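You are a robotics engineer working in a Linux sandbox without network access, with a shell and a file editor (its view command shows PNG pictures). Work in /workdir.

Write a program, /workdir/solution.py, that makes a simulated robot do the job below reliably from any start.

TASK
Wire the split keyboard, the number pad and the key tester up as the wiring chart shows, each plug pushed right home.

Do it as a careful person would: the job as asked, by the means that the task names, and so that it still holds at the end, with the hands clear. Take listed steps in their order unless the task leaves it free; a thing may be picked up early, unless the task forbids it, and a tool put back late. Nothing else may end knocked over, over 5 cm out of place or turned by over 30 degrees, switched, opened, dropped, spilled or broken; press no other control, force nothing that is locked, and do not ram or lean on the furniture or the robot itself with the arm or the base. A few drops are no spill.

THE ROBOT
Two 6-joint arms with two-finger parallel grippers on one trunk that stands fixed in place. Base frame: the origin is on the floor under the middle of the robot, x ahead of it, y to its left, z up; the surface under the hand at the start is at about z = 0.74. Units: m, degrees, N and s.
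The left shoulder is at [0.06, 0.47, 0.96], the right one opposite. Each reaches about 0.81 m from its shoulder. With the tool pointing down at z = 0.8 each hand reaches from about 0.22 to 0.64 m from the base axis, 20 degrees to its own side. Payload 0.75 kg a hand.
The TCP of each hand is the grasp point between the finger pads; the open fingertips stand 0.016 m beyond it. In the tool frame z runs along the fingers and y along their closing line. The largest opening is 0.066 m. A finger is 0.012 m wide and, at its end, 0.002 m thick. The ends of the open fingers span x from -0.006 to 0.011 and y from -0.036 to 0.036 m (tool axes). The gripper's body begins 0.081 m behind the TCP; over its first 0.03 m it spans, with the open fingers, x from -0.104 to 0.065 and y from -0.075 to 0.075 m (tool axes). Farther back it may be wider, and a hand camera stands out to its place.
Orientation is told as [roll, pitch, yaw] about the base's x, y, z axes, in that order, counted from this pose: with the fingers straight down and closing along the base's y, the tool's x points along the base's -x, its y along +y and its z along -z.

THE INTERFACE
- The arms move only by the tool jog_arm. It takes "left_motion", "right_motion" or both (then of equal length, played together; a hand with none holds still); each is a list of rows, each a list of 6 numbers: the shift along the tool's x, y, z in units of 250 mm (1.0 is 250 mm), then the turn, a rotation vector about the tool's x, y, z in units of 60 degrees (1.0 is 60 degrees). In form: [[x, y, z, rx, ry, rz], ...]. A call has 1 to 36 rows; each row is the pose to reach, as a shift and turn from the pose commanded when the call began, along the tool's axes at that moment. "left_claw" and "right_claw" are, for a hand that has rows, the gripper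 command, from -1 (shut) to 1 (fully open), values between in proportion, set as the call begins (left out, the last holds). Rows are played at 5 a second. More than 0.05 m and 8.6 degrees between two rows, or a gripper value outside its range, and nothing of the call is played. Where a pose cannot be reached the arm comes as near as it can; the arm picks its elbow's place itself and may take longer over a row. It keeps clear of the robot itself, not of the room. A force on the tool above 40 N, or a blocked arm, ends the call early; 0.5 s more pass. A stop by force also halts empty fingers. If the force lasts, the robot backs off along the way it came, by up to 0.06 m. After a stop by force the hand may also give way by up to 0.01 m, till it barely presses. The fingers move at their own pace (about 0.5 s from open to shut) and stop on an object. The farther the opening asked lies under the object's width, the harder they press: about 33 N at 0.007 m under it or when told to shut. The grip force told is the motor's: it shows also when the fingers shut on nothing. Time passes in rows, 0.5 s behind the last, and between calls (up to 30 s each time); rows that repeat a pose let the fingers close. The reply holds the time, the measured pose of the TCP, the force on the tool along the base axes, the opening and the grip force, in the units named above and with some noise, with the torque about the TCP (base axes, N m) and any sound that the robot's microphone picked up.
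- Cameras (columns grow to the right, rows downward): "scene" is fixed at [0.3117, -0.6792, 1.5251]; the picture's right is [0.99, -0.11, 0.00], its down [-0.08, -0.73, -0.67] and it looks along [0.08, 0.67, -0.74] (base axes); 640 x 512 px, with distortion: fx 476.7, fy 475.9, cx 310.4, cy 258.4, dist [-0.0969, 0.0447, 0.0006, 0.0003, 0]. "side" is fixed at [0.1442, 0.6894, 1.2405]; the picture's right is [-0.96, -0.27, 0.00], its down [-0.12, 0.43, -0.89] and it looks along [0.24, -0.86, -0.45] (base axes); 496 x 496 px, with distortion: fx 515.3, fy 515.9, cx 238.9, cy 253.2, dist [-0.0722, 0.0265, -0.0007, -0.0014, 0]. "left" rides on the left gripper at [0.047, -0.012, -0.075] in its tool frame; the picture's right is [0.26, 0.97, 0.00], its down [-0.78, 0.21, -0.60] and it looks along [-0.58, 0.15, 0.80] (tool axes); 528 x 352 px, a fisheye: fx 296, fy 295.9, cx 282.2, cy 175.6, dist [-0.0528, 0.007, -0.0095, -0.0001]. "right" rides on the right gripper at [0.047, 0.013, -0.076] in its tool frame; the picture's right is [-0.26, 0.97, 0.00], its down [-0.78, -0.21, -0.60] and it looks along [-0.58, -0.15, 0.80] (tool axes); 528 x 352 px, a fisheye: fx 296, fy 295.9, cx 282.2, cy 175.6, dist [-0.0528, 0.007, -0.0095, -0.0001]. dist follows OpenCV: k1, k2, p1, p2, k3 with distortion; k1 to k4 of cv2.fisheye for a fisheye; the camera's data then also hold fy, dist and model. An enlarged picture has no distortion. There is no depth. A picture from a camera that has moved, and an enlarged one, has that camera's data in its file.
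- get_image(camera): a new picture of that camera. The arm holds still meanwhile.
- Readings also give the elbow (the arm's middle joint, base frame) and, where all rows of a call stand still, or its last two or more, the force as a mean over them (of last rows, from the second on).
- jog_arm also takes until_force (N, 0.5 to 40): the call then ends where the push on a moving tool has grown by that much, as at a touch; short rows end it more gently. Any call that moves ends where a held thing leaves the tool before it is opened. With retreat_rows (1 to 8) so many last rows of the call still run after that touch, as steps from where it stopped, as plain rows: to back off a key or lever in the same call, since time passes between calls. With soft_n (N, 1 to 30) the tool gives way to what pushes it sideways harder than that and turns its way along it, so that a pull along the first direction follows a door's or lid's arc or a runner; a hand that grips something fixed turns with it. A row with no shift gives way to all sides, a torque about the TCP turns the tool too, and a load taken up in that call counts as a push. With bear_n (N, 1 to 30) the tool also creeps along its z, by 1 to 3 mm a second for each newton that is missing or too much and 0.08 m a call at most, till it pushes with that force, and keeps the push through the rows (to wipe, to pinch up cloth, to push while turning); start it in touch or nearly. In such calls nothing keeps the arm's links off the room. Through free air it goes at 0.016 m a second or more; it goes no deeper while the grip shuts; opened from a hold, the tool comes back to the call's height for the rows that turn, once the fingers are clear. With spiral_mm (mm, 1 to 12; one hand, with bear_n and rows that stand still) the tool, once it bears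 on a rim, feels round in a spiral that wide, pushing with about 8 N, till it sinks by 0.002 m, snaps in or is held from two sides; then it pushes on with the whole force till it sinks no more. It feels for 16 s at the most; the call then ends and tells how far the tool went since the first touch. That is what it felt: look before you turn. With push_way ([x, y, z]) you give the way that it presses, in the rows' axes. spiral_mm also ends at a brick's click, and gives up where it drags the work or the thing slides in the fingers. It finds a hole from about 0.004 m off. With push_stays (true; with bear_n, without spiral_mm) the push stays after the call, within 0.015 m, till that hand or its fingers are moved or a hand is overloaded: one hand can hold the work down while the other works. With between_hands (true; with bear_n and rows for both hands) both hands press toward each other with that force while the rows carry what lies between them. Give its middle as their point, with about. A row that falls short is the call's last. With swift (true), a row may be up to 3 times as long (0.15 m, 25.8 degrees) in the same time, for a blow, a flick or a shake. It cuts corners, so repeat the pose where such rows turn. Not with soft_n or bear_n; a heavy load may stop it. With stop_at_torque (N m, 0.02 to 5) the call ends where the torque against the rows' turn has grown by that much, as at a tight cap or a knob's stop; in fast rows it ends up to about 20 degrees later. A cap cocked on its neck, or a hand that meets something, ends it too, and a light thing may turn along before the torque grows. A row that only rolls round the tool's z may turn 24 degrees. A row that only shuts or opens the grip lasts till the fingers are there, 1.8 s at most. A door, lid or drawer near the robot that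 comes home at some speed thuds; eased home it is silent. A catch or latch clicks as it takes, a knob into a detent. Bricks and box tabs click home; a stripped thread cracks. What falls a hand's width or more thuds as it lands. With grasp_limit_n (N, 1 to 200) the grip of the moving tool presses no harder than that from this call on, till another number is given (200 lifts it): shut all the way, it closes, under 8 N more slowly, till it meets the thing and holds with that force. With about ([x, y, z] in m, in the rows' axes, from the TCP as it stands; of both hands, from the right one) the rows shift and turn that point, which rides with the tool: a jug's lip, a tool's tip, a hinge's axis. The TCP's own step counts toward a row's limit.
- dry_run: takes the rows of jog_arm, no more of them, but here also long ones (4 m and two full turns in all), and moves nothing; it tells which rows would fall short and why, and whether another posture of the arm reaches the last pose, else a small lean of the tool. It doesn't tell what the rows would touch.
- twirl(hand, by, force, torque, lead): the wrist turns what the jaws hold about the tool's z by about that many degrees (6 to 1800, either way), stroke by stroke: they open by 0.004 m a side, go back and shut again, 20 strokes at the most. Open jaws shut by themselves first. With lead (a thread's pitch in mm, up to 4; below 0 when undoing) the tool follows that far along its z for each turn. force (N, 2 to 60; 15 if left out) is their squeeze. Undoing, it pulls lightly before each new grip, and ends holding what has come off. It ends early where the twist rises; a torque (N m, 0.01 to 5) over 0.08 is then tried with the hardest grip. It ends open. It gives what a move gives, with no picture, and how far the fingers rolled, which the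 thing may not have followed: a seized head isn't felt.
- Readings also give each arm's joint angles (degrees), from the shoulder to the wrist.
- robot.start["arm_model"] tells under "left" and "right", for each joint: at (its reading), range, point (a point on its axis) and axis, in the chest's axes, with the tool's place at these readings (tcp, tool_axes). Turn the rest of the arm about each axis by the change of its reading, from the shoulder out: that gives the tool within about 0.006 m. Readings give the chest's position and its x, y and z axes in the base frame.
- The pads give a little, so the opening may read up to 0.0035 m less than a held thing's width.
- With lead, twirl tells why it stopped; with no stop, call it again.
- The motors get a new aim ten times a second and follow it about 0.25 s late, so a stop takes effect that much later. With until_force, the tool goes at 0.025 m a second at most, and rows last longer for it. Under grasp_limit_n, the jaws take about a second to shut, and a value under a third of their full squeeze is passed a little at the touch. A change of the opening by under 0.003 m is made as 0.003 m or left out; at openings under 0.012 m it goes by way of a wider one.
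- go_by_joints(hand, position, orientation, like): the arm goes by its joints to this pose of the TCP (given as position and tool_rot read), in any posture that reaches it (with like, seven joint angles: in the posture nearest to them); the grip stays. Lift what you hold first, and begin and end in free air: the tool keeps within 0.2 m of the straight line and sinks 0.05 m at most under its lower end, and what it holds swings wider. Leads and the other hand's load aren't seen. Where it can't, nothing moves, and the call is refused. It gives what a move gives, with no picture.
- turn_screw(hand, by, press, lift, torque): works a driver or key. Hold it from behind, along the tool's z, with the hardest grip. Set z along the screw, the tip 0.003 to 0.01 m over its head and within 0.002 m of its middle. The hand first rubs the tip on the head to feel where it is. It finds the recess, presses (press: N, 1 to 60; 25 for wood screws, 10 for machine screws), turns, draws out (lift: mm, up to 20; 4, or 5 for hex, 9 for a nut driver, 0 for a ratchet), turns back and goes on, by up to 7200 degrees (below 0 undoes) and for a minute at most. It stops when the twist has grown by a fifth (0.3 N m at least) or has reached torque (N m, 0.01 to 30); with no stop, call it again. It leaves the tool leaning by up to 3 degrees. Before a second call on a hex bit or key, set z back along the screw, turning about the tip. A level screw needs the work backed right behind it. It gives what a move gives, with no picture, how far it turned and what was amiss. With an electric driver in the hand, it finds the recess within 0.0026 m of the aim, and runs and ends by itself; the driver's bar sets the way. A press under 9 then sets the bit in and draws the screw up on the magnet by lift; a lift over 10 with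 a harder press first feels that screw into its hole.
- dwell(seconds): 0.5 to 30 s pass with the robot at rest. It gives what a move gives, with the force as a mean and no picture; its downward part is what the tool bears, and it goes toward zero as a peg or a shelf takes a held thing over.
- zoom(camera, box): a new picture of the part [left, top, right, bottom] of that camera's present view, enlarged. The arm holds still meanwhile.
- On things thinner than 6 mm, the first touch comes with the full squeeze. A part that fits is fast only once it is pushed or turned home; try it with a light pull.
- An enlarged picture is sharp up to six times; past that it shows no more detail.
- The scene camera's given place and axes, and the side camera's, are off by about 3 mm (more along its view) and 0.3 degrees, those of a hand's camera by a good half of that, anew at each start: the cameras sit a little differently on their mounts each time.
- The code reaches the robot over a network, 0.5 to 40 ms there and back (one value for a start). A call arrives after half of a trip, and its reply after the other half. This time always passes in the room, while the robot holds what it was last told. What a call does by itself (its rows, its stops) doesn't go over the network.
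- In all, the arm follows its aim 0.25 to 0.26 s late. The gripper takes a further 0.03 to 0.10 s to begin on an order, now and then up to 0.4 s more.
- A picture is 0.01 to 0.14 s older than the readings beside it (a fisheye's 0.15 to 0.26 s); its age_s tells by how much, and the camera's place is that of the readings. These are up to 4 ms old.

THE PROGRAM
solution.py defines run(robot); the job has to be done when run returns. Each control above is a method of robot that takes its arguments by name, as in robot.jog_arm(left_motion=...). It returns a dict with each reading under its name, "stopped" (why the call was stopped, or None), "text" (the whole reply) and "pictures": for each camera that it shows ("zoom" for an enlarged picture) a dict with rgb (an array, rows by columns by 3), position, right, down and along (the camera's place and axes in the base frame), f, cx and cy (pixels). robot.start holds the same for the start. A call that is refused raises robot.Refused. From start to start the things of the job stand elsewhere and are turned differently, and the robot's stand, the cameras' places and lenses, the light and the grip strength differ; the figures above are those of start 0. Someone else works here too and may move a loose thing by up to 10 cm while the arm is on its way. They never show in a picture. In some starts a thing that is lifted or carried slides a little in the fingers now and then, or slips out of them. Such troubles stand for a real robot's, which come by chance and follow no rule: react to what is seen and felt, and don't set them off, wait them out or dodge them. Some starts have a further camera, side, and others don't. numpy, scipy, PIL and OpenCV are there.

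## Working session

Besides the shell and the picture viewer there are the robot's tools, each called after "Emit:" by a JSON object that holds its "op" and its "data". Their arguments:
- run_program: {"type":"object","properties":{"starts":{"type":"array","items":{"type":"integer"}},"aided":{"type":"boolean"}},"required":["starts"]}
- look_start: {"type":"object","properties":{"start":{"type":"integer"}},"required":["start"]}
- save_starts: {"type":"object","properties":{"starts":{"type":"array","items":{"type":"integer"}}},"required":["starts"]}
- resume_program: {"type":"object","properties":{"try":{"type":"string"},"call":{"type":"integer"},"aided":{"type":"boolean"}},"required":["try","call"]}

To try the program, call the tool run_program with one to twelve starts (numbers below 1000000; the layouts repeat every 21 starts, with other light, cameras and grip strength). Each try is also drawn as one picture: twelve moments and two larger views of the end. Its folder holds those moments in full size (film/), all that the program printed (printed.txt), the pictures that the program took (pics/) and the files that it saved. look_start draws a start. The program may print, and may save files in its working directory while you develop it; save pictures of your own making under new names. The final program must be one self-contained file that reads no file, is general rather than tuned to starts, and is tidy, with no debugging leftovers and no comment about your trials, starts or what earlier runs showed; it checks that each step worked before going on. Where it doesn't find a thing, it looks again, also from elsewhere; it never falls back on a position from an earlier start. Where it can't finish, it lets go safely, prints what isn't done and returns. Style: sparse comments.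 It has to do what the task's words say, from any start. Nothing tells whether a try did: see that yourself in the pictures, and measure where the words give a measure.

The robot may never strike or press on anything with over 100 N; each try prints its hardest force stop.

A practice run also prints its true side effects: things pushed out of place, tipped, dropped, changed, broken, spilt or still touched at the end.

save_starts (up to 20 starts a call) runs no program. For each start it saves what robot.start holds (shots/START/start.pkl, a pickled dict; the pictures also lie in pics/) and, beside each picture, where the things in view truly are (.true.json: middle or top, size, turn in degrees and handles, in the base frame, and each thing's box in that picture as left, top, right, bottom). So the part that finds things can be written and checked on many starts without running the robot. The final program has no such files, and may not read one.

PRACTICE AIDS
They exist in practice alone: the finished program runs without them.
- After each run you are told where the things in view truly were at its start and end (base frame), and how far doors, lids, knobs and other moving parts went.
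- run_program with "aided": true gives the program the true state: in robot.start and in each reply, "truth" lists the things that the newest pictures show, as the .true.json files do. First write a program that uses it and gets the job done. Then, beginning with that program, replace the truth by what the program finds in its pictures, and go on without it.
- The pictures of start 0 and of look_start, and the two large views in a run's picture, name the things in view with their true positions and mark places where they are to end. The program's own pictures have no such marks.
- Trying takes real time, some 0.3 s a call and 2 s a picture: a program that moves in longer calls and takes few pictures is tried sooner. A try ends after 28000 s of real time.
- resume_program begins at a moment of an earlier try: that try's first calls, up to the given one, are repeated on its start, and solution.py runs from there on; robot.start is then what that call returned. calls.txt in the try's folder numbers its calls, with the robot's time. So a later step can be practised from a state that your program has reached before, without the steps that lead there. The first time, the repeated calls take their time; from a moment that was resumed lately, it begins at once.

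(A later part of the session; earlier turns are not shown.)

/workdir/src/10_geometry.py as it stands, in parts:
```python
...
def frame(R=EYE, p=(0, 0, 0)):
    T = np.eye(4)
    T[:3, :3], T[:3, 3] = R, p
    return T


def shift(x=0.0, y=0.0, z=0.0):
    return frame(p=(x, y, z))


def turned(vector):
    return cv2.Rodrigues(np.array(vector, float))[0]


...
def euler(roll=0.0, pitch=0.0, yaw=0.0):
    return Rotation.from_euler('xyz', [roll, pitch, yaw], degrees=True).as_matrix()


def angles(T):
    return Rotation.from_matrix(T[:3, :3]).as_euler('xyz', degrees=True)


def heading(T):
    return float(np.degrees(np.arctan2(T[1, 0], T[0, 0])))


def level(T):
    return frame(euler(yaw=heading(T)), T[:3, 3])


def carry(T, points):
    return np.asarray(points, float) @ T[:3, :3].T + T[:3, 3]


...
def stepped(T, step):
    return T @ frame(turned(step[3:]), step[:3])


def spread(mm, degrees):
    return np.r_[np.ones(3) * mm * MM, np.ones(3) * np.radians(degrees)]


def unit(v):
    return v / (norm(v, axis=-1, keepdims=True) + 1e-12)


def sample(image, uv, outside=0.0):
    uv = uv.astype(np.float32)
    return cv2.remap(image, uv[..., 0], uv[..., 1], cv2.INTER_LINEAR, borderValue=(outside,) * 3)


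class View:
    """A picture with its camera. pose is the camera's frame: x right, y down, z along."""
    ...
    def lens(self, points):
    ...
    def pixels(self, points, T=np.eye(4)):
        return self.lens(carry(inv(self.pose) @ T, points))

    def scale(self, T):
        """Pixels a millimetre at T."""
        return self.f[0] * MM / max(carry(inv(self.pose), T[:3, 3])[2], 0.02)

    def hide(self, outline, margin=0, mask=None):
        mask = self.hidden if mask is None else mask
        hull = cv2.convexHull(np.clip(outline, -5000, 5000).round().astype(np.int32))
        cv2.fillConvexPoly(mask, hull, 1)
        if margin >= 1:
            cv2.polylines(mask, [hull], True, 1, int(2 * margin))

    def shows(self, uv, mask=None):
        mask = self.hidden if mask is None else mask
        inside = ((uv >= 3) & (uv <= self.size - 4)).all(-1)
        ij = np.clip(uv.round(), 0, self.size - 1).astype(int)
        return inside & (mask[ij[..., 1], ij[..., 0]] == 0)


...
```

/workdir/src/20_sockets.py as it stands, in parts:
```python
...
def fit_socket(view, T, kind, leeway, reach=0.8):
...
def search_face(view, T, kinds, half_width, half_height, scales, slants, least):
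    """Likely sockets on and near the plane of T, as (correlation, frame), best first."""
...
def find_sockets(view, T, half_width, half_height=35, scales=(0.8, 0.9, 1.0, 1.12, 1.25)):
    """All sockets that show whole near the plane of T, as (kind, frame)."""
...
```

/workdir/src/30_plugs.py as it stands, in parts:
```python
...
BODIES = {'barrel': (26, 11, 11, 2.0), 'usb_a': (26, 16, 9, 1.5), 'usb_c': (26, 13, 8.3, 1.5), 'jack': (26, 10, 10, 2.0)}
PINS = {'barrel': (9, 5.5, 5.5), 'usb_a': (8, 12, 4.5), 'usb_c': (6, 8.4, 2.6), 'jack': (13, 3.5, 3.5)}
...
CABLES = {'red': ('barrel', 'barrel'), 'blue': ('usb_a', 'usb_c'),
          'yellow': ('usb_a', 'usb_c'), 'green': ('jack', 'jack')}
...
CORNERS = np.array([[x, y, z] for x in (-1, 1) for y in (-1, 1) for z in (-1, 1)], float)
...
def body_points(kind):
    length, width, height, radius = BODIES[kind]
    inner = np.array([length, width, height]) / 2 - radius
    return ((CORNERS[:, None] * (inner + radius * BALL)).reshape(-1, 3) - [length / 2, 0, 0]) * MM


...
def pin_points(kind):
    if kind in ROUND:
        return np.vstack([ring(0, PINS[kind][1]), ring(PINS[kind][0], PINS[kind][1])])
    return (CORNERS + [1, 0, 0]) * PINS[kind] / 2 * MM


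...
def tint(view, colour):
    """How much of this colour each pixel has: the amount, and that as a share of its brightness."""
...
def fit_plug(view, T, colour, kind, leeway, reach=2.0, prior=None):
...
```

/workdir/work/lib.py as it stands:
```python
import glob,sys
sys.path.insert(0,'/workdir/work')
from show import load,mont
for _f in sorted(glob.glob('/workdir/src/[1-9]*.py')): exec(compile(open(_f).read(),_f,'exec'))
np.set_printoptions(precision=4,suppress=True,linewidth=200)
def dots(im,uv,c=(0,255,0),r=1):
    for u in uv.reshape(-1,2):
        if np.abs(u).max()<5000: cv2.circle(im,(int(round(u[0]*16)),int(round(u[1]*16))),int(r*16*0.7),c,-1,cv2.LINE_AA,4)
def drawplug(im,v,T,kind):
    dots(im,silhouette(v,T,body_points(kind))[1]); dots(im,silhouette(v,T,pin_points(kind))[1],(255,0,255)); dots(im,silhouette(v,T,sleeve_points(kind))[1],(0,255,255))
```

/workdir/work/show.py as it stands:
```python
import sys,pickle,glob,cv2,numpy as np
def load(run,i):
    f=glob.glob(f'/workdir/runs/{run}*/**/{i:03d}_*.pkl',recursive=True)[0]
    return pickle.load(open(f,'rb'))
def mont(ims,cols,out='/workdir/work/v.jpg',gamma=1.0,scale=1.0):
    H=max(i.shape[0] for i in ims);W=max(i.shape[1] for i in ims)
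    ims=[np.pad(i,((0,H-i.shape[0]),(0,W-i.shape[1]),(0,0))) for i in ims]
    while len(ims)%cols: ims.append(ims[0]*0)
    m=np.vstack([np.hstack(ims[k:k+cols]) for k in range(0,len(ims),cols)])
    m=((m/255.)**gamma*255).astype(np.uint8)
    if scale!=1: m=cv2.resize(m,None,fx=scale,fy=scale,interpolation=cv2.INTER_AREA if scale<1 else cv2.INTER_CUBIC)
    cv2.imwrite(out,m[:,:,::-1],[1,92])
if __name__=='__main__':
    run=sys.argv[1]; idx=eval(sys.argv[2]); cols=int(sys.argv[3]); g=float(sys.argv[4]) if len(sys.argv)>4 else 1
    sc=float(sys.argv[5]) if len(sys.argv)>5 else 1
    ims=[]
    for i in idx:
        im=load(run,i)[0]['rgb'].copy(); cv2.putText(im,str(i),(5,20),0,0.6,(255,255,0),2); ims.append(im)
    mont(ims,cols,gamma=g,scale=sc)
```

View /workdir/work/v.jpg

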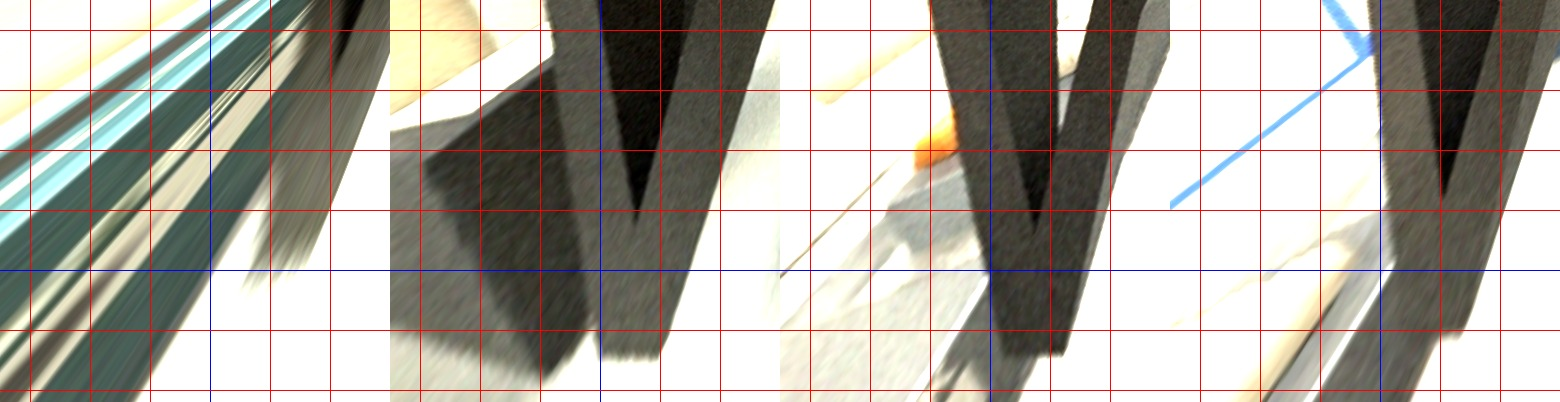

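```bash
cd /workdir
cat > src/40_arm.py <<'E'


JOINTS = [0, 1, 3, 4, 5, 6]
PAD = np.array([2.5, 0, 11.0]) * MM


def tool_axes(pitch=0.0, yaw=0.0):
    return euler(0, pitch, yaw) @ FINGERS_DOWN


class Arm:
    """One arm. A joint lags its command by sag + or - friction; both are learnt from every move and fed forward."""

    def __init__(self, rig, side):
        self.rig, self.side = rig, side
        self.sign = 1 if side == 'left' else -1
        model, chest = rig.reply['arm_model'][side], np.array(rig.reply['chest position'])
        self.q0 = np.radians(model['at'])[JOINTS]
        self.limits = np.radians(model['range'])[JOINTS]
        self.pivots = np.array(model['point'])[JOINTS] + chest
        self.axes = unit(np.array(model['axis'])[JOINTS])
        self.home = frame(Rotation.from_matrix(np.array(model['tool_axes']).T).as_matrix(), model['tcp'] + chest)
        self.command = self.reading()
        self.lag = np.radians([[0, 0.28], [-1.0, 0.8], [-0.4, 0.4], [0, 0.35], [0, 0.35], [0, 0.4]])
        self.doubt = np.array([np.diag(np.radians([1.0, 0.25])**2)] * 6)
        self.twist = EYE

    def value(self, name):
        return self.rig.reply[f'{self.side}_{name}']

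    def reading(self):
        return frame(euler(*self.value('tool_rot')) @ FINGERS_DOWN, self.value('position'))

    def true(self, reading):
        return frame(self.twist @ reading[:3, :3], reading[:3, 3])

    def as_read(self, T):
        return frame(self.twist.T @ T[:3, :3], T[:3, 3])

    def pose(self):
        return self.true(self.reading())

    def forward(self, q):
        T, axes, pivots = np.eye(4), [], []
        for axis, pivot, angle in zip(self.axes, self.pivots, q - self.q0):
            axes.append(T[:3, :3] @ axis)
            pivots.append(carry(T, pivot))
            R = turned(axis * angle)
            T = T @ frame(R, pivot - R @ pivot)
        T = T @ self.home
        return T, np.vstack([np.cross(axes, T[:3, 3] - pivots).T, np.transpose(axes)])

    def solve(self, T, q=None):
        q = np.radians(self.value('joint angles'))[JOINTS] if q is None else q.copy()
        for _ in range(60):
            here, J = self.forward(q)
            miss = np.r_[T[:3, 3] - here[:3, 3], cv2.Rodrigues(T[:3, :3] @ here[:3, :3].T)[0].ravel()]
            if np.abs(miss).max() < 2e-5:
                break
            step = np.linalg.solve(J.T @ J + 1e-5 * np.eye(6), J.T @ miss)
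            q += step * min(1, 0.25 / np.abs(step).max())
        return q

    def joints(self):
        return self.solve(self.reading())

    def play(self, poses, claw=None, rest=2, pace=0.04, **options):
        """Runs the command through these poses, then lets the arm come to rest."""
        path = [self.command]
        for T in poses:
            start, step = path[-1], gap(path[-1], T)
            count = int(max(norm(step[:3]) / pace, np.degrees(norm(step[3:])) / 7)) + 1
            path += [stepped(start, step * (k + 1) / count) for k in range(count)]
        path = path[1:] + path[-1:] * rest
        if claw is not None:
            options[self.side + '_claw'] = float(np.clip(claw / 0.033 - 1, -1, 1))
        for k in range(0, len(path), 36):
            rows = [(gap(self.command, T) / np.repeat([0.25, np.pi / 3], 3)).tolist() for T in path[k:k + 36]]
            self.rig.call('jog_arm', **{self.side + '_motion': rows}, **options)
            self.command = path[k:k + 36][-1]
            if self.rig.reply['stopped']:
                return False
        return True

    def learn(self, before, way):
        q = self.joints()
        lead, moved = self.solve(self.command, q) - q, q - before
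        travel = norm(moved[:3])
        for j in range(6):
            self.doubt[j] += np.diag([np.radians(0.1)**2 + (0.03 * travel)**2, np.radians(0.02)**2 + (0.003 * travel)**2])
            h = np.array([1.0, way[j]])
            surprise = lead[j] - h @ self.lag[j]
            if way[j] and (moved[j] * way[j] > np.radians(0.08) or surprise * way[j] > 0):
                gain = self.doubt[j] @ h / (h @ self.doubt[j] @ h + np.radians(0.1)**2)
                self.lag[j] += gain * surprise
                self.doubt[j] -= np.outer(gain, h @ self.doubt[j])
        self.lag[:, 1] = np.clip(self.lag[:, 1], np.radians(0.1), np.radians(3))

    def step(self, goal, least=0.06, **options):
        """One straight move to a goal given as a true pose."""
        q = self.joints()
        need = self.solve(self.as_read(goal), q) - q
        way = np.sign(need) * (np.abs(need) > np.radians(least))
        lead = self.lag[:, 0] + way * self.lag[:, 1]
        done = self.play([self.forward(q + need + lead)[0]], **options)
        if done:
            self.learn(q, way)
        return done

    def anchor(self, goal):
        """Makes the command known outright."""
        like = list(self.value('joint angles'))
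        self.rig.call('go_by_joints', hand=self.side, position=goal[:3, 3].tolist(),
                      orientation=angles(goal[:3, :3] @ FINGERS_DOWN).tolist(), like=like)
        self.command = goal
E
cat > work/dev.py <<'E'


import pickle, time
_log = open('log.txt', 'w')
np.set_printoptions(precision=2, suppress=True, linewidth=200)
def log(*a):
    print(*a, file=_log, flush=True)
E
(cat src/10* src/20* src/30* src/40* work/dev.py; cat) > solution.py <<'E'
class Rig:
    def __init__(s, robot): s.robot = robot; s.reply = dict(robot.start)
    def call(s, name, **kw):
        r = getattr(s.robot, name)(**kw); s.reply = {**s.reply, **r}; return r
def run(robot):
    rig = Rig(robot); rng = np.random.default_rng(1); rec = []
    for side, y, pitch in (('left', 0.3, -10), ('right', -0.02, -28)):
        a = Arm(rig, side)
        a.anchor(frame(tool_axes(pitch), [0.35, a.sign * 0.3, 0.95]))
        G = frame(tool_axes(pitch), [0.48, y, 0.85])
        a.step(G)
        tip = np.array([-0.02, 0, 0.02])
        for k in range(10):
            g = G.copy(); g[:3, 3] += rng.uniform(-0.01, 0.01, 3)
            out = []
            for it in range(8):
                q = a.joints(); a.step(g); q2 = a.joints()
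                e = (carry(a.pose(), tip) - carry(g, tip)) * 1e3
                rec.append((side, q, a.solve(a.command, q), q2, a.solve(g, q)))
                out.append('%.1f/%.1f' % (np.hypot(e[1], e[2]), e[0]))
            log(side, *out, np.degrees(gap(a.pose(), g)[3:]))
        log(np.degrees(a.lag).T)
        a.step(frame(tool_axes(pitch), [0.3, a.sign * 0.35, 0.95]))
    pickle.dump(rec, open('rec.pk', 'wb'))
E
```

```text
(no output)
```

Emit:
{"op": "run_program", "data": {"starts": [1], "aided": true}}

```text
start 1: the program ran to its end; ended at 193 s after 166 calls; force stops 0; side effects: none; picture: runs/008_start1/film.png
truly, at the start (base frame, m): red cable middle [0.317, 0.312, 0.744]; red plug middle [0.391, 0.384, 0.745], turned -73.0 degrees; red plug middle [0.423, 0.296, 0.745], turned -72.0 degrees; yellow cable middle [0.333, 0.3, 0.743]; yellow plug middle [0.432, 0.341, 0.744], turned -96.0 degrees; yellow plug middle [0.42, 0.241, 0.744], turned -94.0 degrees; blue cable middle [0.301, 0.138, 0.742]; blue plug middle [0.441, 0.163, 0.744], turned -121.0 degrees; blue plug middle [0.341, 0.002, 0.744], turned -121.0 degrees; green cable middle [0.279, -0.249, 0.743]; green plug middle [0.365, -0.182, 0.745], turned -80.0 degrees; green plug middle [0.383, -0.28, 0.745], turned -80.0 degrees; power pack middle [0.544, 0.345, 0.773], turned -86.0 degrees; main keyboard half middle [0.536, -0.056, 0.761], turned -90.0 degrees; key tester middle [0.538, 0.223, 0.767], turned -91.0 degrees; number pad middle [0.537, 0.079, 0.761], turned -87.0 degrees
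truly, at the end (base frame, m): red cable middle [0.317, 0.312, 0.744]; red plug middle [0.391, 0.384, 0.745], turned -73.0 degrees; red plug middle [0.423, 0.296, 0.745], turned -72.0 degrees; yellow cable middle [0.333, 0.3, 0.743]; yellow plug middle [0.432, 0.341, 0.744], turned -96.0 degrees; yellow plug middle [0.42, 0.241, 0.744], turned -94.0 degrees; blue cable middle [0.301, 0.138, 0.742]; blue plug middle [0.441, 0.163, 0.744], turned -121.0 degrees; blue plug middle [0.341, 0.002, 0.744], turned -121.0 degrees; green cable middle [0.279, -0.249, 0.743]; green plug middle [0.365, -0.182, 0.745], turned -80.0 degrees; green plug middle [0.383, -0.28, 0.745], turned -80.0 degrees; power pack middle [0.544, 0.345, 0.773], turned -86.0 degrees; key tester middle [0.538, 0.223, 0.767], turned -91.0 degrees; second keyboard half middle [0.548, -0.213, 0.761], turned -90.0 degrees; number pad middle [0.537, 0.079, 0.761], turned -87.0 degrees
```

```bash
cd /workdir; cat runs/008*/log.txt
```

```text
left 4.9/1.6 1.8/-2.7 1.0/-0.3 0.8/0.9 0.6/0.0 1.1/-0.6 1.0/-0.5 0.2/0.3 [-0.03  0.   -0.2 ]
left 0.2/-0.7 1.1/-0.8 0.7/-1.0 1.3/0.9 1.3/1.5 0.5/0.4 0.6/-0.8 0.8/-0.6 [ 0.2 -0.3 -0. ]
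left 3.1/0.4 0.9/0.3 0.6/-0.6 0.7/-0.6 0.4/-0.4 1.0/0.9 0.3/0.4 1.9/-0.0 [ 0.05 -0.2  -0.3 ]
left 1.7/-1.0 0.9/-0.1 0.6/1.5 0.9/-0.1 1.0/-0.1 1.1/0.8 0.7/0.8 0.7/0.7 [-0.08  0.2   0.1 ]
left 1.4/0.1 0.3/-0.4 0.7/-0.9 0.6/-0.9 0.6/0.4 0.2/0.1 0.6/-1.4 0.8/-0.6 [-0.22 -0.1  -0.1 ]
left 0.4/-0.7 0.5/-0.0 0.1/0.4 0.0/-0.2 0.8/0.0 0.2/1.0 0.2/0.8 0.4/-0.7 [ 0.03 -0.2   0.2 ]
left 0.5/0.3 0.4/0.3 0.9/-1.4 0.4/-0.6 0.1/-0.8 0.7/0.5 0.8/-0.8 1.7/0.2 [-0.12 -0.1  -0.1 ]
left 1.6/-0.1 2.1/-0.3 0.6/1.3 0.8/-0.3 0.8/0.4 0.6/0.1 0.1/0.1 0.7/-0.7 [ 0.07 -0.2  -0.2 ]
left 4.3/-0.7 2.1/0.4 0.5/0.8 1.6/0.2 0.7/-1.4 0.9/-0.7 0.7/0.6 1.4/0.7 [-0.2  0.2 -0. ]
left 1.3/0.1 2.7/0.0 0.5/-0.0 0.4/-0.3 0.4/0.4 0.4/0.1 0.2/0.1 0.3/0.1 [ 0.1  0.  -0. ]
[[ 0.02 -1.08 -0.55  0.05  0.04 -0.07]
 [ 0.22  0.6   0.41  0.1   0.2   0.31]]
right 2.6/1.5 1.3/0.4 0.5/0.7 1.3/-0.7 1.0/-1.0 0.6/0.2 0.9/0.9 6.9/2.7 [ 0.36  0.5  -0.26]
right 4.1/1.3 0.7/-1.1 1.9/-0.1 0.6/-0.2 1.3/-0.6 1.5/-0.3 0.6/-0.8 0.7/-0.2 [0. 0. 0.]
right 3.5/-0.8 1.4/0.2 1.6/0.2 3.9/1.2 1.3/0.0 1.5/-0.2 1.0/-0.4 0.9/-0.5 [-0.2  0.  -0. ]
right 2.9/-0.4 1.3/-0.2 1.3/0.7 1.3/-0.5 0.4/0.3 2.7/-0.4 0.7/1.5 2.7/1.0 [-0.1  0.   0. ]
right 3.4/2.4 2.1/-1.1 3.8/-0.0 1.2/-1.0 3.2/-1.0 0.8/-1.4 0.8/-0.0 1.2/0.2 [0.05 0.2  0.09]
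right 2.7/1.4 1.3/-0.3 3.8/-0.1 2.7/-0.3 1.8/0.5 0.4/0.3 2.2/0.7 1.4/-0.4 [-0.25 -0.1   0.09]
right 0.8/0.6 0.8/0.5 2.0/-0.7 0.6/-0.4 0.7/-0.4 0.8/-0.3 1.9/-0.5 2.2/0.5 [ 0.16  0.1  -0.26]
right 4.2/3.1 2.6/-0.9 5.7/-4.1 2.1/0.4 1.5/-1.7 0.9/-0.8 1.2/1.1 2.1/-0.4 [ 0.49 -0.1   0.18]
right 1.2/1.2 0.7/0.6 0.4/0.8 1.5/0.3 1.8/0.4 0.9/0.3 1.5/0.3 2.0/-0.1 [ 0.05 -0.1   0.09]
right 1.6/-0.6 0.8/0.2 1.3/-1.6 2.0/0.4 3.2/-0.9 1.7/-0.6 2.3/0.3 3.0/-0.3 [-0.51 -0.1   0.18]
[[-0.09 -1.44 -0.63 -0.02 -0.25 -0.05]
 [ 0.16  0.83  0.28  0.13  0.11  0.17]]
```

```bash
cd /workdir/work; cat > cal8.py <<'E'
from lib import *
import pickle
rec=pickle.load(open('/workdir/runs/008_start1/rec.pk','rb'))
def plot(x,y,title,W=420,H=300,line=True):
    im=np.full((H,W,3),255,'u1'); x0,x1,y0,y1=min(x),max(x),min(y),max(y)
    P=np.c_[(np.array(x)-x0)/(x1-x0)*(W-50)+40,(y1-np.array(y))/(y1-y0)*(H-50)+25].astype(int)
    for p in P: cv2.circle(im,tuple(p),2,(200,0,0),-1)
    cv2.putText(im,'%s x[%.2f,%.2f] y[%.2f,%.2f]'%(title,x0,x1,y0,y1),(5,15),0,0.42,(0,0,0),1)
    if y0<0<y1: yy=int(y1/(y1-y0)*(H-50)+25); cv2.line(im,(0,yy),(W,yy),(0,0,200),1)
    return im
ims=[]
for side in ('left','right'):
    R=[r for r in rec if r[0]==side]; q=np.degrees([r[1] for r in R]); c=np.degrees([r[2] for r in R]); q2=np.degrees([r[3] for r in R])
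    for j in (0,1,2,4):
        m=np.abs(q2-q)[:,j]<0.8
        ims.append(plot((c-q)[m,j],(q2-q)[m,j],f'{side} j{j} move vs lead0'))
    for j in (0,1,2,4):
        m=np.abs(q2-q)[:,j]>0.12
        ims.append(plot(q2[m,j],(c-q2)[m,j],f'{side} j{j} lead1 vs q'))
mont(ims,4)
E
python3 cal8.py
```

```text
(no output)
```

View /workdir/work/v.jpg

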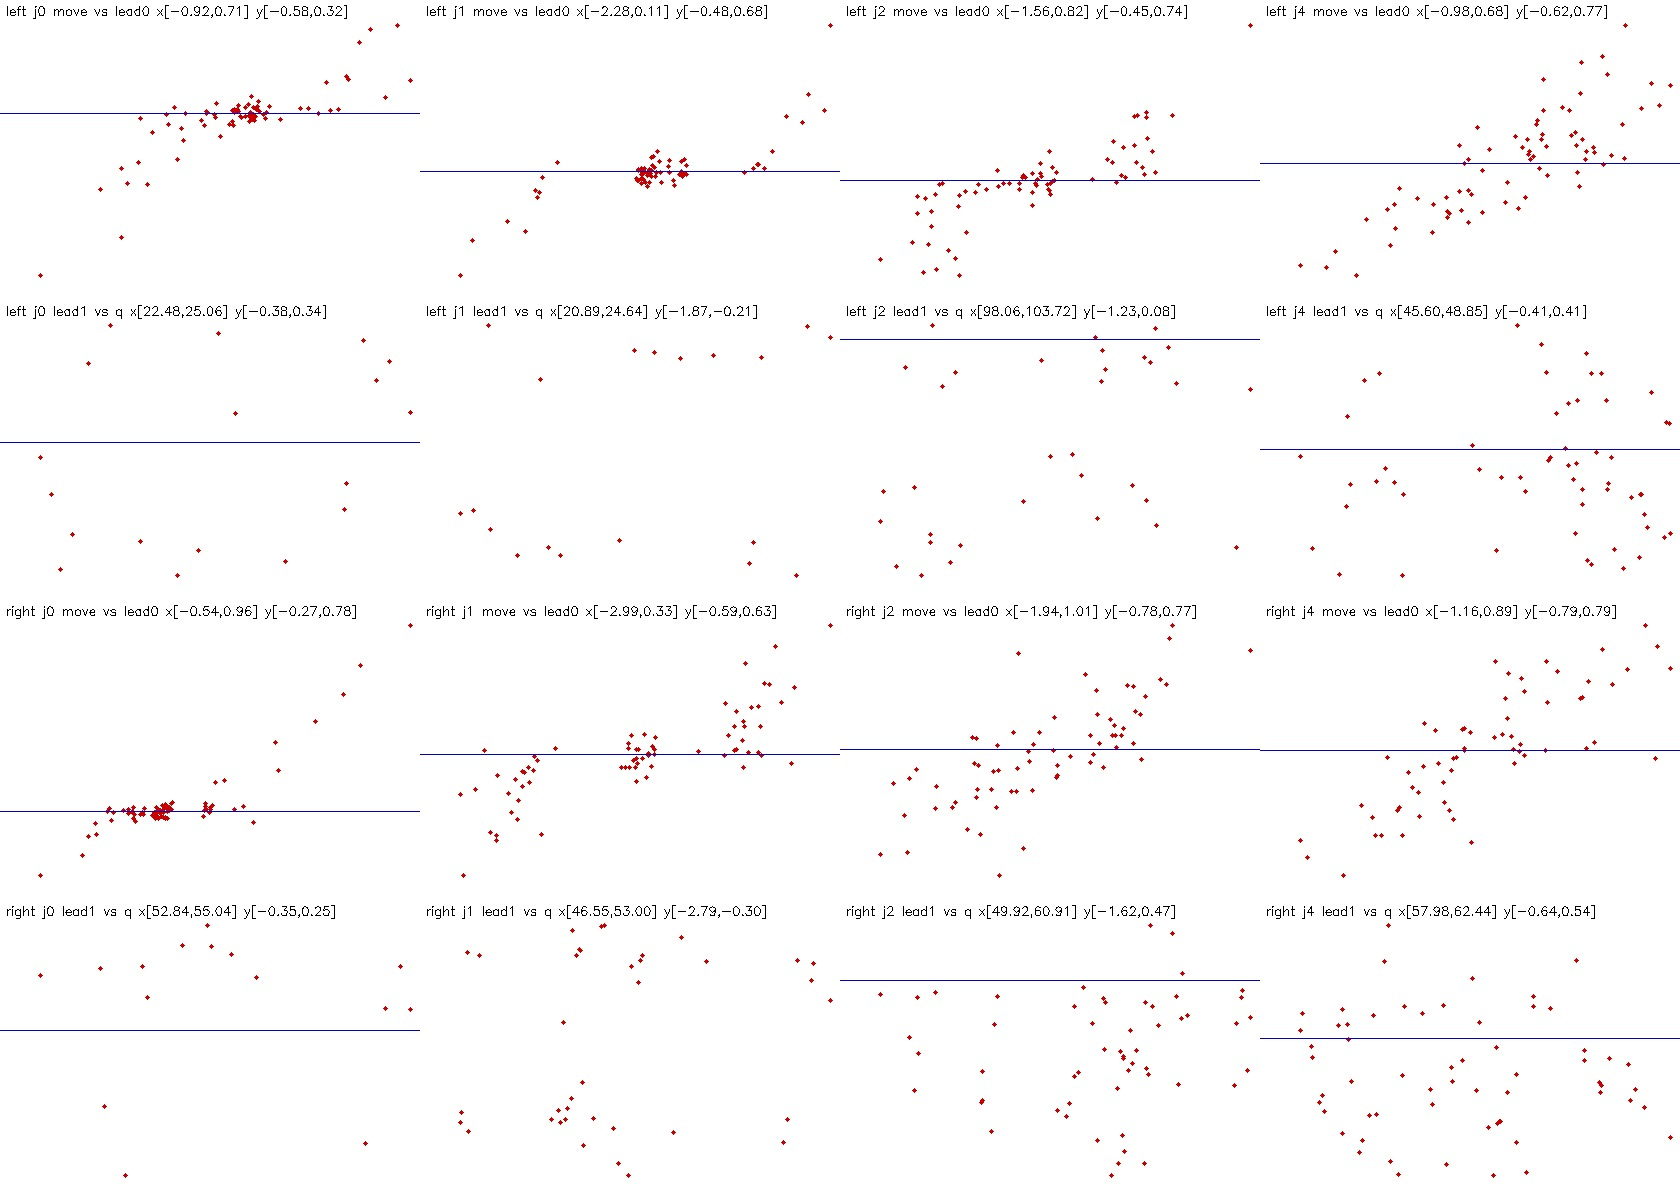

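```bash
cd /workdir
cat >> src/30_plugs.py <<'E'


def patch(x0, x1, y0, y1, step=2.0):
    xs, ys = (np.linspace(a, b, max(1, int(round((b - a) / step)) + 1)) for a, b in ((x0, x1), (y0, y1)))
    return np.stack(np.meshgrid(xs, ys), -1).reshape(-1, 2)


class Floor:
    """The table from above, a pixel a millimetre, as one view shows it."""

    def __init__(self, view, low, high, height):
        self.low, self.height = np.array(low, float), height
        x, y = np.meshgrid(np.arange(low[0], high[0], MM), np.arange(low[1], high[1], MM))
        uv = view.pixels(np.stack([x, y, np.full_like(x, height)], -1))
        self.seen = view.shows(uv)
        self.masks = {colour: (sample(tint(view, colour)[1], uv) > 0.2) & self.seen for colour in CABLES}
        light = sample(view.rgb.max(2), uv)
        around = cv2.blur(cv2.dilate(light * self.seen, np.ones((21, 21), np.uint8)), (15, 15))
        self.coloured = np.any(list(self.masks.values()), 0)
        self.black = (light < 0.4 * around) & self.seen & ~self.coloured

    def candidates(self, colour):
        """Places that look like a plug's body with its sleeve and cable behind it."""
        mask = self.masks[colour]
        own = np.where(mask, 1, np.where(self.coloured | ~self.seen, 0.45, 0)).astype(np.float32)
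        black = np.where(self.black, 1, np.where((self.coloured & ~mask) | ~self.seen, 0.4, 0)).astype(np.float32)
        core = cv2.erode(mask.astype(np.uint8), cv2.getStructuringElement(cv2.MORPH_ELLIPSE, (7, 7)))
        spots = np.argwhere(cv2.dilate(core, np.ones((7, 7), np.uint8))[::2, ::2])[:, ::-1] * 2.0
        spots = spots[::1 + len(spots) // 1500]
        if not len(spots):
            return []
        flank = 11 if CABLES[colour][0] == 'usb_a' else 8.5
        parts = [(own, patch(-11, 11, -4, 4, 2.7), 1.0), (black, patch(-22, -16, -1, 1), 0.6),
                 (own, patch(-31, -26, 0, 0), 0.2), (own, patch(17.5, 20, -4, 4), -0.4),
                 (own, np.vstack([patch(-10, 10, y, y, 4) for y in (-flank, flank)]), -0.4)]
        yaws = np.arange(-180, 180, 6)
        scores = np.array([sum(weight * sample(image, spots[:, None] + local @ euler(yaw=yaw)[:2, :2].T).mean(1)
                               for image, local, weight in parts) for yaw in yaws])
        best, found = scores.max(0), []
        while best.max() > 0.85 and len(found) < 5:
            k = best.argmax()
            middle = frame(euler(yaw=yaws[scores[:, k].argmax()]), np.r_[self.low + spots[k] * MM, self.height])
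            found.append((float(best[k]), middle @ shift(13 * MM)))
            best[norm(spots - spots[k], axis=1) < 14] = 0
        return found


def find_plugs(view, low, high, colours, height=TABLE + 5 * MM):
    """Plugs that lie in this part of the table, as (colour, kind, frame, quality)."""
    floor, plugs = Floor(view, low, high, height), []
    for colour in colours:
        for score, T in floor.candidates(colour):
            fits = [(*fit_plug(view, T, colour, kind, spread([6, 6, 2.5], [3, 3, 12]), 2.5), kind)
                    for kind in sorted(set(CABLES[colour]))]
            P, share, kind = max(fits, key=lambda fit: fit[1] - abs(fit[0][2, 3] - height) * 10)
            log('  plug', colour, kind, P[:3, 3] * 1e3, angles(P), '%.2f' % score, np.array([f[1] for f in fits]))
            if share > 0.4 and norm(P[:2, 3] - T[:2, 3]) < 0.012:
                plugs.append((colour, kind, P, share + score))
    return plugs
E
cat > src/50_rig.py <<'E'


CAMERA_MARGIN = 1.2 * MM


class Rig:
    """The robot with its two arms and their cameras."""

    def __init__(self, robot):
        self.robot, self.reply = robot, dict(robot.start)
        self.arms = [Arm(self, side) for side in ('left', 'right')]
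        for arm in self.arms:
            arm.wide = View(robot.start['pictures'][arm.side])
            arm.camera = inv(arm.reading()) @ arm.wide.pose
            arm.balance = np.ones(3, np.float32)
            arm.finger_offset = 0.0

    def call(self, name, **arguments):
        reply = getattr(self.robot, name)(**arguments)
        self.reply = {**self.reply, 'stopped': None, **reply}
        return reply

    def look(self, arm, points=None, margin=6):
        """The hand camera's picture, enlarged to these points if any are given."""
        if points is None:
            picture = self.call('get_image', camera=arm.side)['pictures'][arm.side]
        else:
            uv = arm.wide.lens(carry(inv(arm.pose() @ arm.camera), points))
            half = np.clip(np.ptp(uv, axis=0).max() / 2 + margin, 44, min(arm.wide.size) / 2 - 1)
            middle = np.clip((uv.min(0) + uv.max(0)) / 2, half, arm.wide.size - half)
            box = [int(v) for v in np.r_[middle - half, middle + half]]
            picture = self.call('zoom', camera=arm.side, box=box)['pictures']['zoom']
        view = View(picture)
        view.reading = view.pose @ inv(arm.camera)
        view.tool = arm.true(view.reading)
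        view.pose = view.tool @ arm.camera
        view.balance = arm.balance
        hide_fingers(view, arm.value('width'), arm.finger_offset)
        log('pic', keep(picture, view, self, arm))
        return view


def hide_fingers(view, opening, offset, margin=CAMERA_MARGIN):
    outline = np.array([[-3, 16.5, 2.5], [8.5, 16.5, 2.5], [-9, -20, 24], [20, -20, 24], [-14, -50, 45], [30, -50, 45]]) * MM
    for side in (-1, 1):
        inner = np.c_[outline[:, 0], np.full(len(outline), offset + side * (opening / 2 - margin)), outline[:, 1]]
        outer = inner + np.outer(side * (outline[:, 2] + 2 * margin), EYE[1])
        cloud = np.vstack([inner, outer])
        edges = (cloud[:, None] + cloud[None]).reshape(-1, 3) / 2
        view.hide(view.pixels(edges, view.tool))
E
cat > work/dev.py <<'E'


import pickle, time
_log = open('log.txt', 'w')
np.set_printoptions(precision=1, suppress=True, linewidth=200)
def log(*a):
    print(*a, file=_log, flush=True)
_n = [0]
def keep(picture, view, rig, arm):
    d = {k: v for k, v in rig.reply.items() if k not in ('pictures', 'arm_model')}
    d.update(pose=view.pose, tool=view.tool, balance=view.balance, side=arm.side, offset=arm.finger_offset)
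    p = dict(picture); p['jpg'] = None
    pickle.dump((p, d), open('%03d_%s.pkl' % (_n[0], arm.side), 'wb'))
    _n[0] += 1
    return _n[0] - 1
_call = Rig.call
_calls = [0]
def _logged(self, name, **kw):
    _calls[0] += 1
    r = _call(self, name, **kw)
    extra = [l for l in r['text'].split('\n') if not l.startswith(('left', 'right', 'chest', 'time', 'every row'))]
    if extra and name not in ('zoom', 'get_image'): log('   [%d %s t=%.1f]' % (_calls[0], name, self.reply['time']), *extra)
    return r
Rig.call = _logged
E
cat >> work/lib.py <<'E'
def log(*a): pass
def view_of(run,i):
    pic,r=load(run,i); v=View(pic); v.pose=r['pose']; v.tool=r['tool']; v.balance=r['balance']; v.r=r; v.pic=pic
    hide_fingers(v,r[r['side']+'_width'],r['offset']); return v
def outline(im,v):
    cs,_=cv2.findContours(v.hidden,cv2.RETR_LIST,cv2.CHAIN_APPROX_NONE); cv2.drawContours(im,cs,-1,(255,128,0),1)
E
cat > work/exp.py <<'E'


def settle(arm, goal, tip, tol, tries=12):
    for k in range(tries):
        arm.step(goal)
        e = (carry(arm.pose(), tip) - carry(goal, tip)) / MM
        if (np.abs(e) < tol).all(): break
    log('settle', k + 1, e)

def box_points(T, x0, x1, w, h):
    return carry(T, (CORNERS * [(x1 - x0) / 2, w, h] + [(x0 + x1) / 2, 0, 0]) * MM)

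def state(arm, tag):
    q = arm.joints(); T, J = arm.forward(q)
    F = np.array(arm.rig.reply.get(arm.side + '_mean force', arm.value('contact_force')))
    tau = J.T @ np.r_[F, arm.value('wrist_torque')]
    log(tag, 'pos', arm.pose()[:3, 3] * 1e3, angles(arm.pose()[:3, :3] @ FINGERS_DOWN), 'F', F, 'lead', np.degrees(arm.solve(arm.command, q) - q - arm.lag[:, 0]).round(2).tolist(), 'tau', tau.round(2).tolist())

def prepare(rig, arm, colour, kind, at, S, pitch):
    arm.anchor(frame(tool_axes(-20), [0.33, arm.sign * 0.25, 0.95]))
    for k in range(2): arm.step(frame(tool_axes(-25), [S[0, 3] - 0.07, S[1, 3], 0.81]), rest=3)
    v = rig.look(arm, box_points(S, 0, 0, 35, 25))
    S = min([s for k, s in find_sockets(v, S, 25, 20) if k == kind], key=lambda s: norm(s[:3, 3] - S[:3, 3]))
    arm.twist = level(S)[:3, :3] @ S[:3, :3].T
    S = arm.pose() @ inv(v.tool) @ S
    log('socket', S[:3, 3] * 1e3, angles(S), angles(arm.twist))
    width = BODIES[kind][1] * MM
    arm.step(frame(tool_axes(0), [at[0], at[1], 0.82]), rest=3)
    v = rig.look(arm, box_points(shift(*at, TABLE), -40, 40, 40, 0))
    P = [p for p in find_plugs(v, np.array(at) - 0.06, np.array(at) + 0.06, [colour]) if p[1] == kind][0][2]
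    def grasp(P, up):
        R = tool_axes(pitch, heading(P))
        return frame(R, carry(P, [-15 * MM, 0, 0]) - R @ PAD + UP * up)
    arm.step(grasp(P, 0.02), claw=width + 0.011); arm.step(grasp(P, 0.014), rest=3)
    v = rig.look(arm, box_points(P, -38, 12, 10, 5))
    P, share = fit_plug(v, P, colour, kind, spread(4, [3, 3, 5]))
    log('plug', P[:3, 3] * 1e3, angles(P), share)
    settle(arm, grasp(P, 0.012), PAD, [1, 1, 2])
    lag = arm.lag.copy(); arm.step(grasp(P, -0.003)); arm.lag = lag
    state(arm, 'down')
    arm.play([arm.command], claw=0, rest=3)
    H = inv(arm.pose()) @ P
    log('grip', arm.value('width') * 1e3, arm.value('grip_force'))
    arm.step(shift(z=0.035) @ arm.pose(), rest=3)
    return S, H

def sight(rig, arm, colour, kind, S, H, socket=True):
    P = arm.pose() @ H
    v = rig.look(arm, np.vstack([box_points(P, -32, PINS[kind][0], 8, 5)] + [box_points(S, 0, 0, 6, 8)] * socket))
    pitch = np.degrees(np.arctan2(-H[2, 0], -H[0, 0]))
    prior = v.tool @ frame(FINGERS_DOWN @ euler(0, -pitch), H[:3, 3])
    P, share = fit_plug(v, prior, colour, kind, spread(3, [0.7, 5, 0.7]), 2)
    H = inv(v.tool) @ P
    arm.finger_offset = H[1, 3]
    v.hidden[:] = 0; hide_fingers(v, arm.value('width'), H[1, 3], 0.3 * MM)
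    for cloud in (body_points(kind), pin_points(kind)): v.hide(v.pixels(cloud, P), 0.5 * v.scale(P))
    sh2 = 0
    if socket:
        c = search_face(v, S, [kind], 6, 6, (1,), (0,), 0.2)
        S2 = c[0][1] if c else S
        S, sh2 = fit_socket(v, S2, kind, spread(3, [0.4, 0.4, 2]), 1.0)
    D = inv(S) @ P
    log('sight H', H[:3, 3] * 1e3, angles(FINGERS_DOWN @ H[:3, :3]), '%.2f' % share, 'S', S[:3, 3] * 1e3, angles(S), '%.2f' % sh2, 'TIP', carry(D, [PINS[kind][0] * MM, 0, 0]) * 1e3, angles(D))
    v.P, v.S = P, S
    return S, H

def approach(rig, arm, colour, kind, S, H, off=(0, 0)):
    S_, H = sight(rig, arm, colour, kind, S, H, False)
    pin = PINS[kind][0] * MM
    goal = lambda d, up=0: S @ shift(-pin - d, off[0] * MM, up + off[1] * MM) @ inv(H)
    arm.step(goal(0.02, 0.015))
    for d in (0.012, 0.005, 0.0015):
        settle(arm, goal(d), carry(H, [pin, 0, 0]), [1.5, 1.5, 1.5] if d > 0.002 else [0.8, 0.4, 0.4], 25)
        arm.play([arm.command], rest=0)
        S, H = sight(rig, arm, colour, kind, S, H)
    return S, H
E
cat > work/build.sh <<'E'
cd /workdir; cat src/[1-5]*.py work/dev.py work/exp.py - > solution.py
E
sh work/build.sh <<'E'
def run(robot):
    rig = Rig(robot); arm = rig.arms[0]
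    colour, kind = 'yellow', 'usb_a'
    S, H = prepare(rig, arm, colour, kind, (0.424, 0.196), shift(0.486, 0.085, 0.768), -22)
    S, H = approach(rig, arm, colour, kind, S, H)
    pickle.dump((S, H), open('SH.pk', 'wb'))
    for k in range(14):
        arm.play([shift(*S[:3, 0] * 0.005) @ arm.command], rest=3)
        state(arm, 'push')
        S[:3, 3] += S[:3, 0] * max(0, (inv(S) @ arm.pose() @ H)[0, 3])
        S, H = sight(rig, arm, colour, kind, S, H)
E
```

```text
(no output)
```

Emit:
{"op": "run_program", "data": {"starts": [0], "aided": true}}

```text
start 0: the program ran to its end; ended at 64 s after 72 calls; force stops 1, the hardest at 40 N; side effects: yellow cable a is still touched; picture: runs/009_start0/film.png
truly, at the start (base frame, m): red cable middle [0.319, 0.101, 0.743]; red plug middle [0.41, 0.156, 0.745], turned -87.0 degrees; red plug middle [0.416, 0.056, 0.745], turned -87.0 degrees; yellow cable middle [0.321, 0.167, 0.744]; yellow plug middle [0.424, 0.196, 0.744], turned -102.0 degrees; yellow plug middle [0.402, 0.099, 0.744], turned -102.0 degrees; blue cable middle [0.277, -0.125, 0.742]; blue plug middle [0.374, -0.021, 0.744], turned -85.0 degrees; blue plug middle [0.391, -0.21, 0.744], turned -84.0 degrees; green cable middle [0.319, -0.365, 0.743]; green plug middle [0.396, -0.289, 0.745], turned -73.0 degrees; green plug middle [0.426, -0.384, 0.745], turned -73.0 degrees; key tester middle [0.538, 0.128, 0.767], turned -93.0 degrees; power pack middle [0.538, 0.249, 0.773], turned -89.0 degrees; main keyboard half middle [0.535, -0.157, 0.761], turned -93.0 degrees; number pad middle [0.528, -0.015, 0.761], turned -96.0 degrees
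truly, at the end (base frame, m): red cable middle [0.319, 0.1, 0.743]; red plug middle [0.41, 0.156, 0.745], turned -87.0 degrees; red plug middle [0.416, 0.056, 0.745], turned -85.0 degrees; yellow cable middle [0.368, 0.085, 0.75]; yellow plug middle [0.479, 0.064, 0.755], turned -93.0 degrees; yellow plug middle [0.418, 0.085, 0.745], turned -61.0 degrees; blue cable middle [0.277, -0.125, 0.742]; blue plug middle [0.374, -0.021, 0.744], turned -85.0 degrees; blue plug middle [0.391, -0.21, 0.744], turned -84.0 degrees; green cable middle [0.319, -0.365, 0.743]; green plug middle [0.396, -0.289, 0.745], turned -73.0 degrees; green plug middle [0.426, -0.384, 0.745], turned -73.0 degrees; key tester middle [0.543, 0.123, 0.767], turned -85.0 degrees; number pad middle [0.528, -0.015, 0.761], turned -96.0 degrees; power pack middle [0.538, 0.249, 0.773], turned -89.0 degrees; main keyboard half middle [0.535, -0.157, 0.761], turned -93.0 degrees
```

```bash
cd /workdir; grep -v ^pic runs/009*/log.txt | sed 's/  */ /g'
```

```text
socket [482. 79.4 769.3] [ 0. -0. -5.2] [-0.9 3. -0.1]
 plug yellow usb_a [432.3 190.4 746.8] [ 1.6 2. -13.9] 1.75 [1. 0.6]
plug [429.9 190.1 748. ] [ -0.2 3.4 -13.7] 0.37962962962962965
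settle 1 [-0.2 0.2 -0.6]
down pos [413.3 193.2 759.1] [ -0.2 -21.9 -13.8] F [-5.2 2.2 7.8] lead [-0.23, 0.92, 0.38, -1.2, -0.14, 1.5] tau [0.75, -2.3, 0.5, 0.14, 0.26, -0.03]
grip 14.8 32.7
sight H [-11.4 3.4 16.4] [-0. 25.2 0. ] 0.00 S [482. 79.4 769.3] [ 0. -0. -5.2] 0.00 TIP [-54.9 104. 11.5] [-0.5 3.7 -9. ]
settle 3 [-1.3 0.7 -0.6]
sight H [-11.4 3.4 16.4] [-0. 25.2 0. ] 0.00 S [482. 79.4 769.3] [ 0. -0. -5.2] 0.00 TIP [-12.7 0.5 -1. ] [ 0.2 0. -0.1]
settle 2 [ 0.2 -1.1 1. ]
sight H [-11.4 3.4 16.4] [ 0. 25.2 0. ] 0.00 S [482. 79.4 769.3] [ 0. -0. -5.2] 0.00 TIP [-4.3 -1.1 0.8] [-0.1 -0.2 -0.3]
settle 18 [-0.2 -0.4 0.3]
sight H [-11.5 2.7 16.4] [-0. 25.2 0. ] 0.00 S [482. 79.4 769.3] [ 0. -0. -5.2] 0.00 TIP [-1.3 -1.2 -0.1] [-0.2 0. 0.2]
push pos [457.8 77.3 782.7] [ -0.3 -25.1 -4.7] F [-9.8 1.9 -0.5] lead [-0.39, 0.62, -0.35, 0.03, -0.03, -0.45] tau [3.16, 1.66, 2.87, 1.05, 0.79, -0.07]
sight H [-11.5 2.7 16.4] [-0. 25.2 0. ] 0.00 S [482. 79.4 769.3] [ 0. -0. -5.2] 0.00 TIP [ 1.9 -1.5 2.8] [-0.4 0.1 0.3]
push pos [464.6 75.8 783.3] [ -0.6 -25.2 -4.6] F [-7.2 0.1 -3. ] lead [-0.23, 0.55, -0.06, -0.1, 0.12, -0.22] tau [2.84, 2.57, 2.6, 1.03, 0.44, -0.02]
sight H [-11.5 2.7 16.4] [-0. 25.2 0. ] 0.00 S [482.4 79.3 769.3] [ 0. -0. -5.2] 0.00 TIP [ 8.3 -2.5 3.8] [-0.6 -0. 0.3]
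push pos [465.5 75.8 783.3] [ -0.1 -24.8 -4.7] F [-14. 5.1 2. ] lead [-0.57, 0.81, -0.43, -0.23, -0.53, -0.36] tau [3.44, 1.18, 3.88, 1.3, 1.66, 0.01]
sight H [-11.5 2.7 16.4] [-0. 25.2 -0. ] 0.00 S [483.2 79.2 769.3] [ 0. -0. -5.2] 0.00 TIP [ 8. -2.6 3.4] [-0.2 0.4 0.4]
push pos [465.5 74.2 782.3] [ -0. -24.3 -4.8] F [-19.3 7.2 4.3] lead [-0.97, 0.99, -0.82, -0.61, -0.83, -0.5] tau [4.67, 0.77, 4.87, 1.7, 2.31, 0.03]
sight H [-11.5 2.7 16.4] [ 0. 25.2 0. ] 0.00 S [483.3 79.2 769.3] [ 0. -0. -5.2] 0.00 TIP [ 8.3 -3.8 2. ] [0. 0.9 0.4]
push pos [465.7 72.6 780.3] [ 0.3 -23.8 -5.1] F [-22.4 8.8 5. ] lead [-1.37, 1.02, -1.13, -0.87, -1.12, -0.48] tau [5.21, 1.04, 5.79, 2.01, 2.87, 0.09]
sight H [-11.5 2.7 16.4] [ 0. 25.2 0. ] 0.00 S [483.5 79.2 769.3] [ 0. -0. -5.2] 0.00 TIP [ 8.2 -5.5 0.1] [0.2 1.4 0.3]
push pos [466.7 71.6 777. ] [ 0.6 -23.4 -5.4] F [-23.4 10.1 4.3] lead [-1.7, 0.87, -1.43, -0.84, -1.3, -0.67] tau [5.04, 1.83, 6.61, 2.09, 3.31, 0.12]
sight H [-11.1 1.4 15.3] [-0.2 26. 0.4] 0.56 S [484.6 79.1 769.3] [ 0. -0. -5.2] 0.00 TIP [ 7.1 -7.7 -2.7] [0.2 2.5 0.4]
push pos [467.8 71.4 774.2] [ 0.9 -22.9 -5.4] F [-25.9 12.2 4.5] lead [-1.91, 0.9, -1.92, -1.0, -1.4, -0.88] tau [5.08, 2.32, 7.62, 2.26, 3.91, 0.16]
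sight H [-11.1 1.4 15.3] [ 0. 26. -0.] 0.00 S [484.8 79.1 769.3] [ 0. -0. -5.2] 0.00 TIP [ 8.2 -7.8 -5.8] [0.8 3.1 0.2]
push pos [469.2 70. 771.1] [ 1.1 -22.4 -5.6] F [-27.2 12.8 3.2] lead [-2.19, 0.69, -2.01, -1.21, -1.69, -0.88] tau [5.37, 3.36, 8.43, 2.53, 4.18, 0.22]
sight H [-11.1 1.4 15.3] [-0. 26. 0.] 0.00 S [486.2 79. 769.3] [ 0. -0. -5.2] 0.00 TIP [ 8.3 -9.1 -9. ] [1. 3.5 0.1]
push pos [471.2 68.4 767.7] [ 1.1 -22.1 -5.7] F [-27.2 12. 1.2] lead [-2.4, 0.53, -2.31, -1.25, -1.49, -1.1] tau [5.72, 4.49, 8.82, 2.69, 4.11, 0.22]
sight H [-11.5 1. 14.9] [ 0. 26.6 -0. ] 0.00 S [489.6 78.7 769. ] [ 0. -0. -5.3] 0.53 TIP [ 7.3 -11.1 -11.8] [1.1 4.5 0.1]
push pos [473.5 65.9 765.2] [ 1.1 -21.8 -5.9] F [-29.4 11.6 1.1] lead [-2.64, 0.34, -2.34, -1.42, -1.48, -1.08] tau [6.89, 4.8, 9.16, 2.94, 4.18, 0.18]
sight H [-11.5 1. 14.9] [-0. 26.6 -0. ] 0.00 S [495.5 78.7 770.4] [-0.1 -0.1 -4.2] 0.96 TIP [ 3.4 -13.9 -15.7] [ 1.1 4.9 -1.3]
push pos [474.3 63.8 764.9] [ 1.4 -21.3 -6.3] F [-33.7 14.6 3.8] lead [-2.99, 0.47, -2.48, -1.74, -1.98, -0.8] tau [7.47, 4.29, 10.03, 3.17, 5.08, 0.12]
sight H [-10.3 -0.1 15.5] [-0.3 25.7 0.6] 0.68 S [495.8 75.1 770.2] [-0.2 -0.1 -2.1] 0.81 TIP [ 2.3 -13.5 -17.1] [ 1. 4.5 -3. ]
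 [67 jog_arm t=61.5] stops so far: 1, the hardest at 40 N stopped in row 3 (left hand): the force on the tool passed its limit at 40 N (the readings are from after the stop); the commanded pose is now the measured one
push pos [474.6 61.2 765.5] [ 1.5 -21. -6.6] F [-36.6 17.6 6.3] lead [-3.44, 0.8, -2.89, -1.85, -2.24, -0.88] tau [7.67, 3.57, 10.51, 3.18, 5.68, 0.01]
sight H [-8.8 -0.8 14.8] [-0.1 25.7 0.4] 0.70 S [494.5 69.7 771.8] [-0.4 -0.1 -0.1] 0.76 TIP [ 1.6 -11.1 -18.1] [ 1.5 4.7 -5.6]
 [69 jog_arm t=62.9] stops so far: 1, the hardest at 40 N
push pos [474.3 60.6 767.2] [ 1.6 -20.6 -6.7] F [-5.5 4. 2.1] lead [-3.8, 1.53, -3.86, -1.98, -2.45, -1.09] tau [0.58, -0.0, 1.5, 0.32, 1.03, 0.02]
sight H [-8.6 -0.9 14.6] [ 0. 26.2 0. ] 0.74 S [495.2 71.1 769.9] [-0.5 -0.1 0.7] 0.53 TIP [ 0.6 -13.3 -15.1] [ 2. 5.6 -6.6]
 [71 jog_arm t=64.3] stops so far: 1, the hardest at 40 N
push pos [474.5 58.5 765.9] [ 1.7 -20.4 -6.9] F [-9.3 5.7 3.2] lead [-4.24, 1.71, -4.38, -1.95, -2.5, -1.43] tau [1.45, 0.1, 2.42, 0.63, 1.62, 0.02]
sight H [-8.7 -0.9 14.8] [ 0. 26.2 0.1] 0.83 S [495.2 69.9 770.3] [-0.4 -0.1 0.8] 0.72 TIP [ 0.5 -14. -16.6] [ 1.9 6. -6.8]
```

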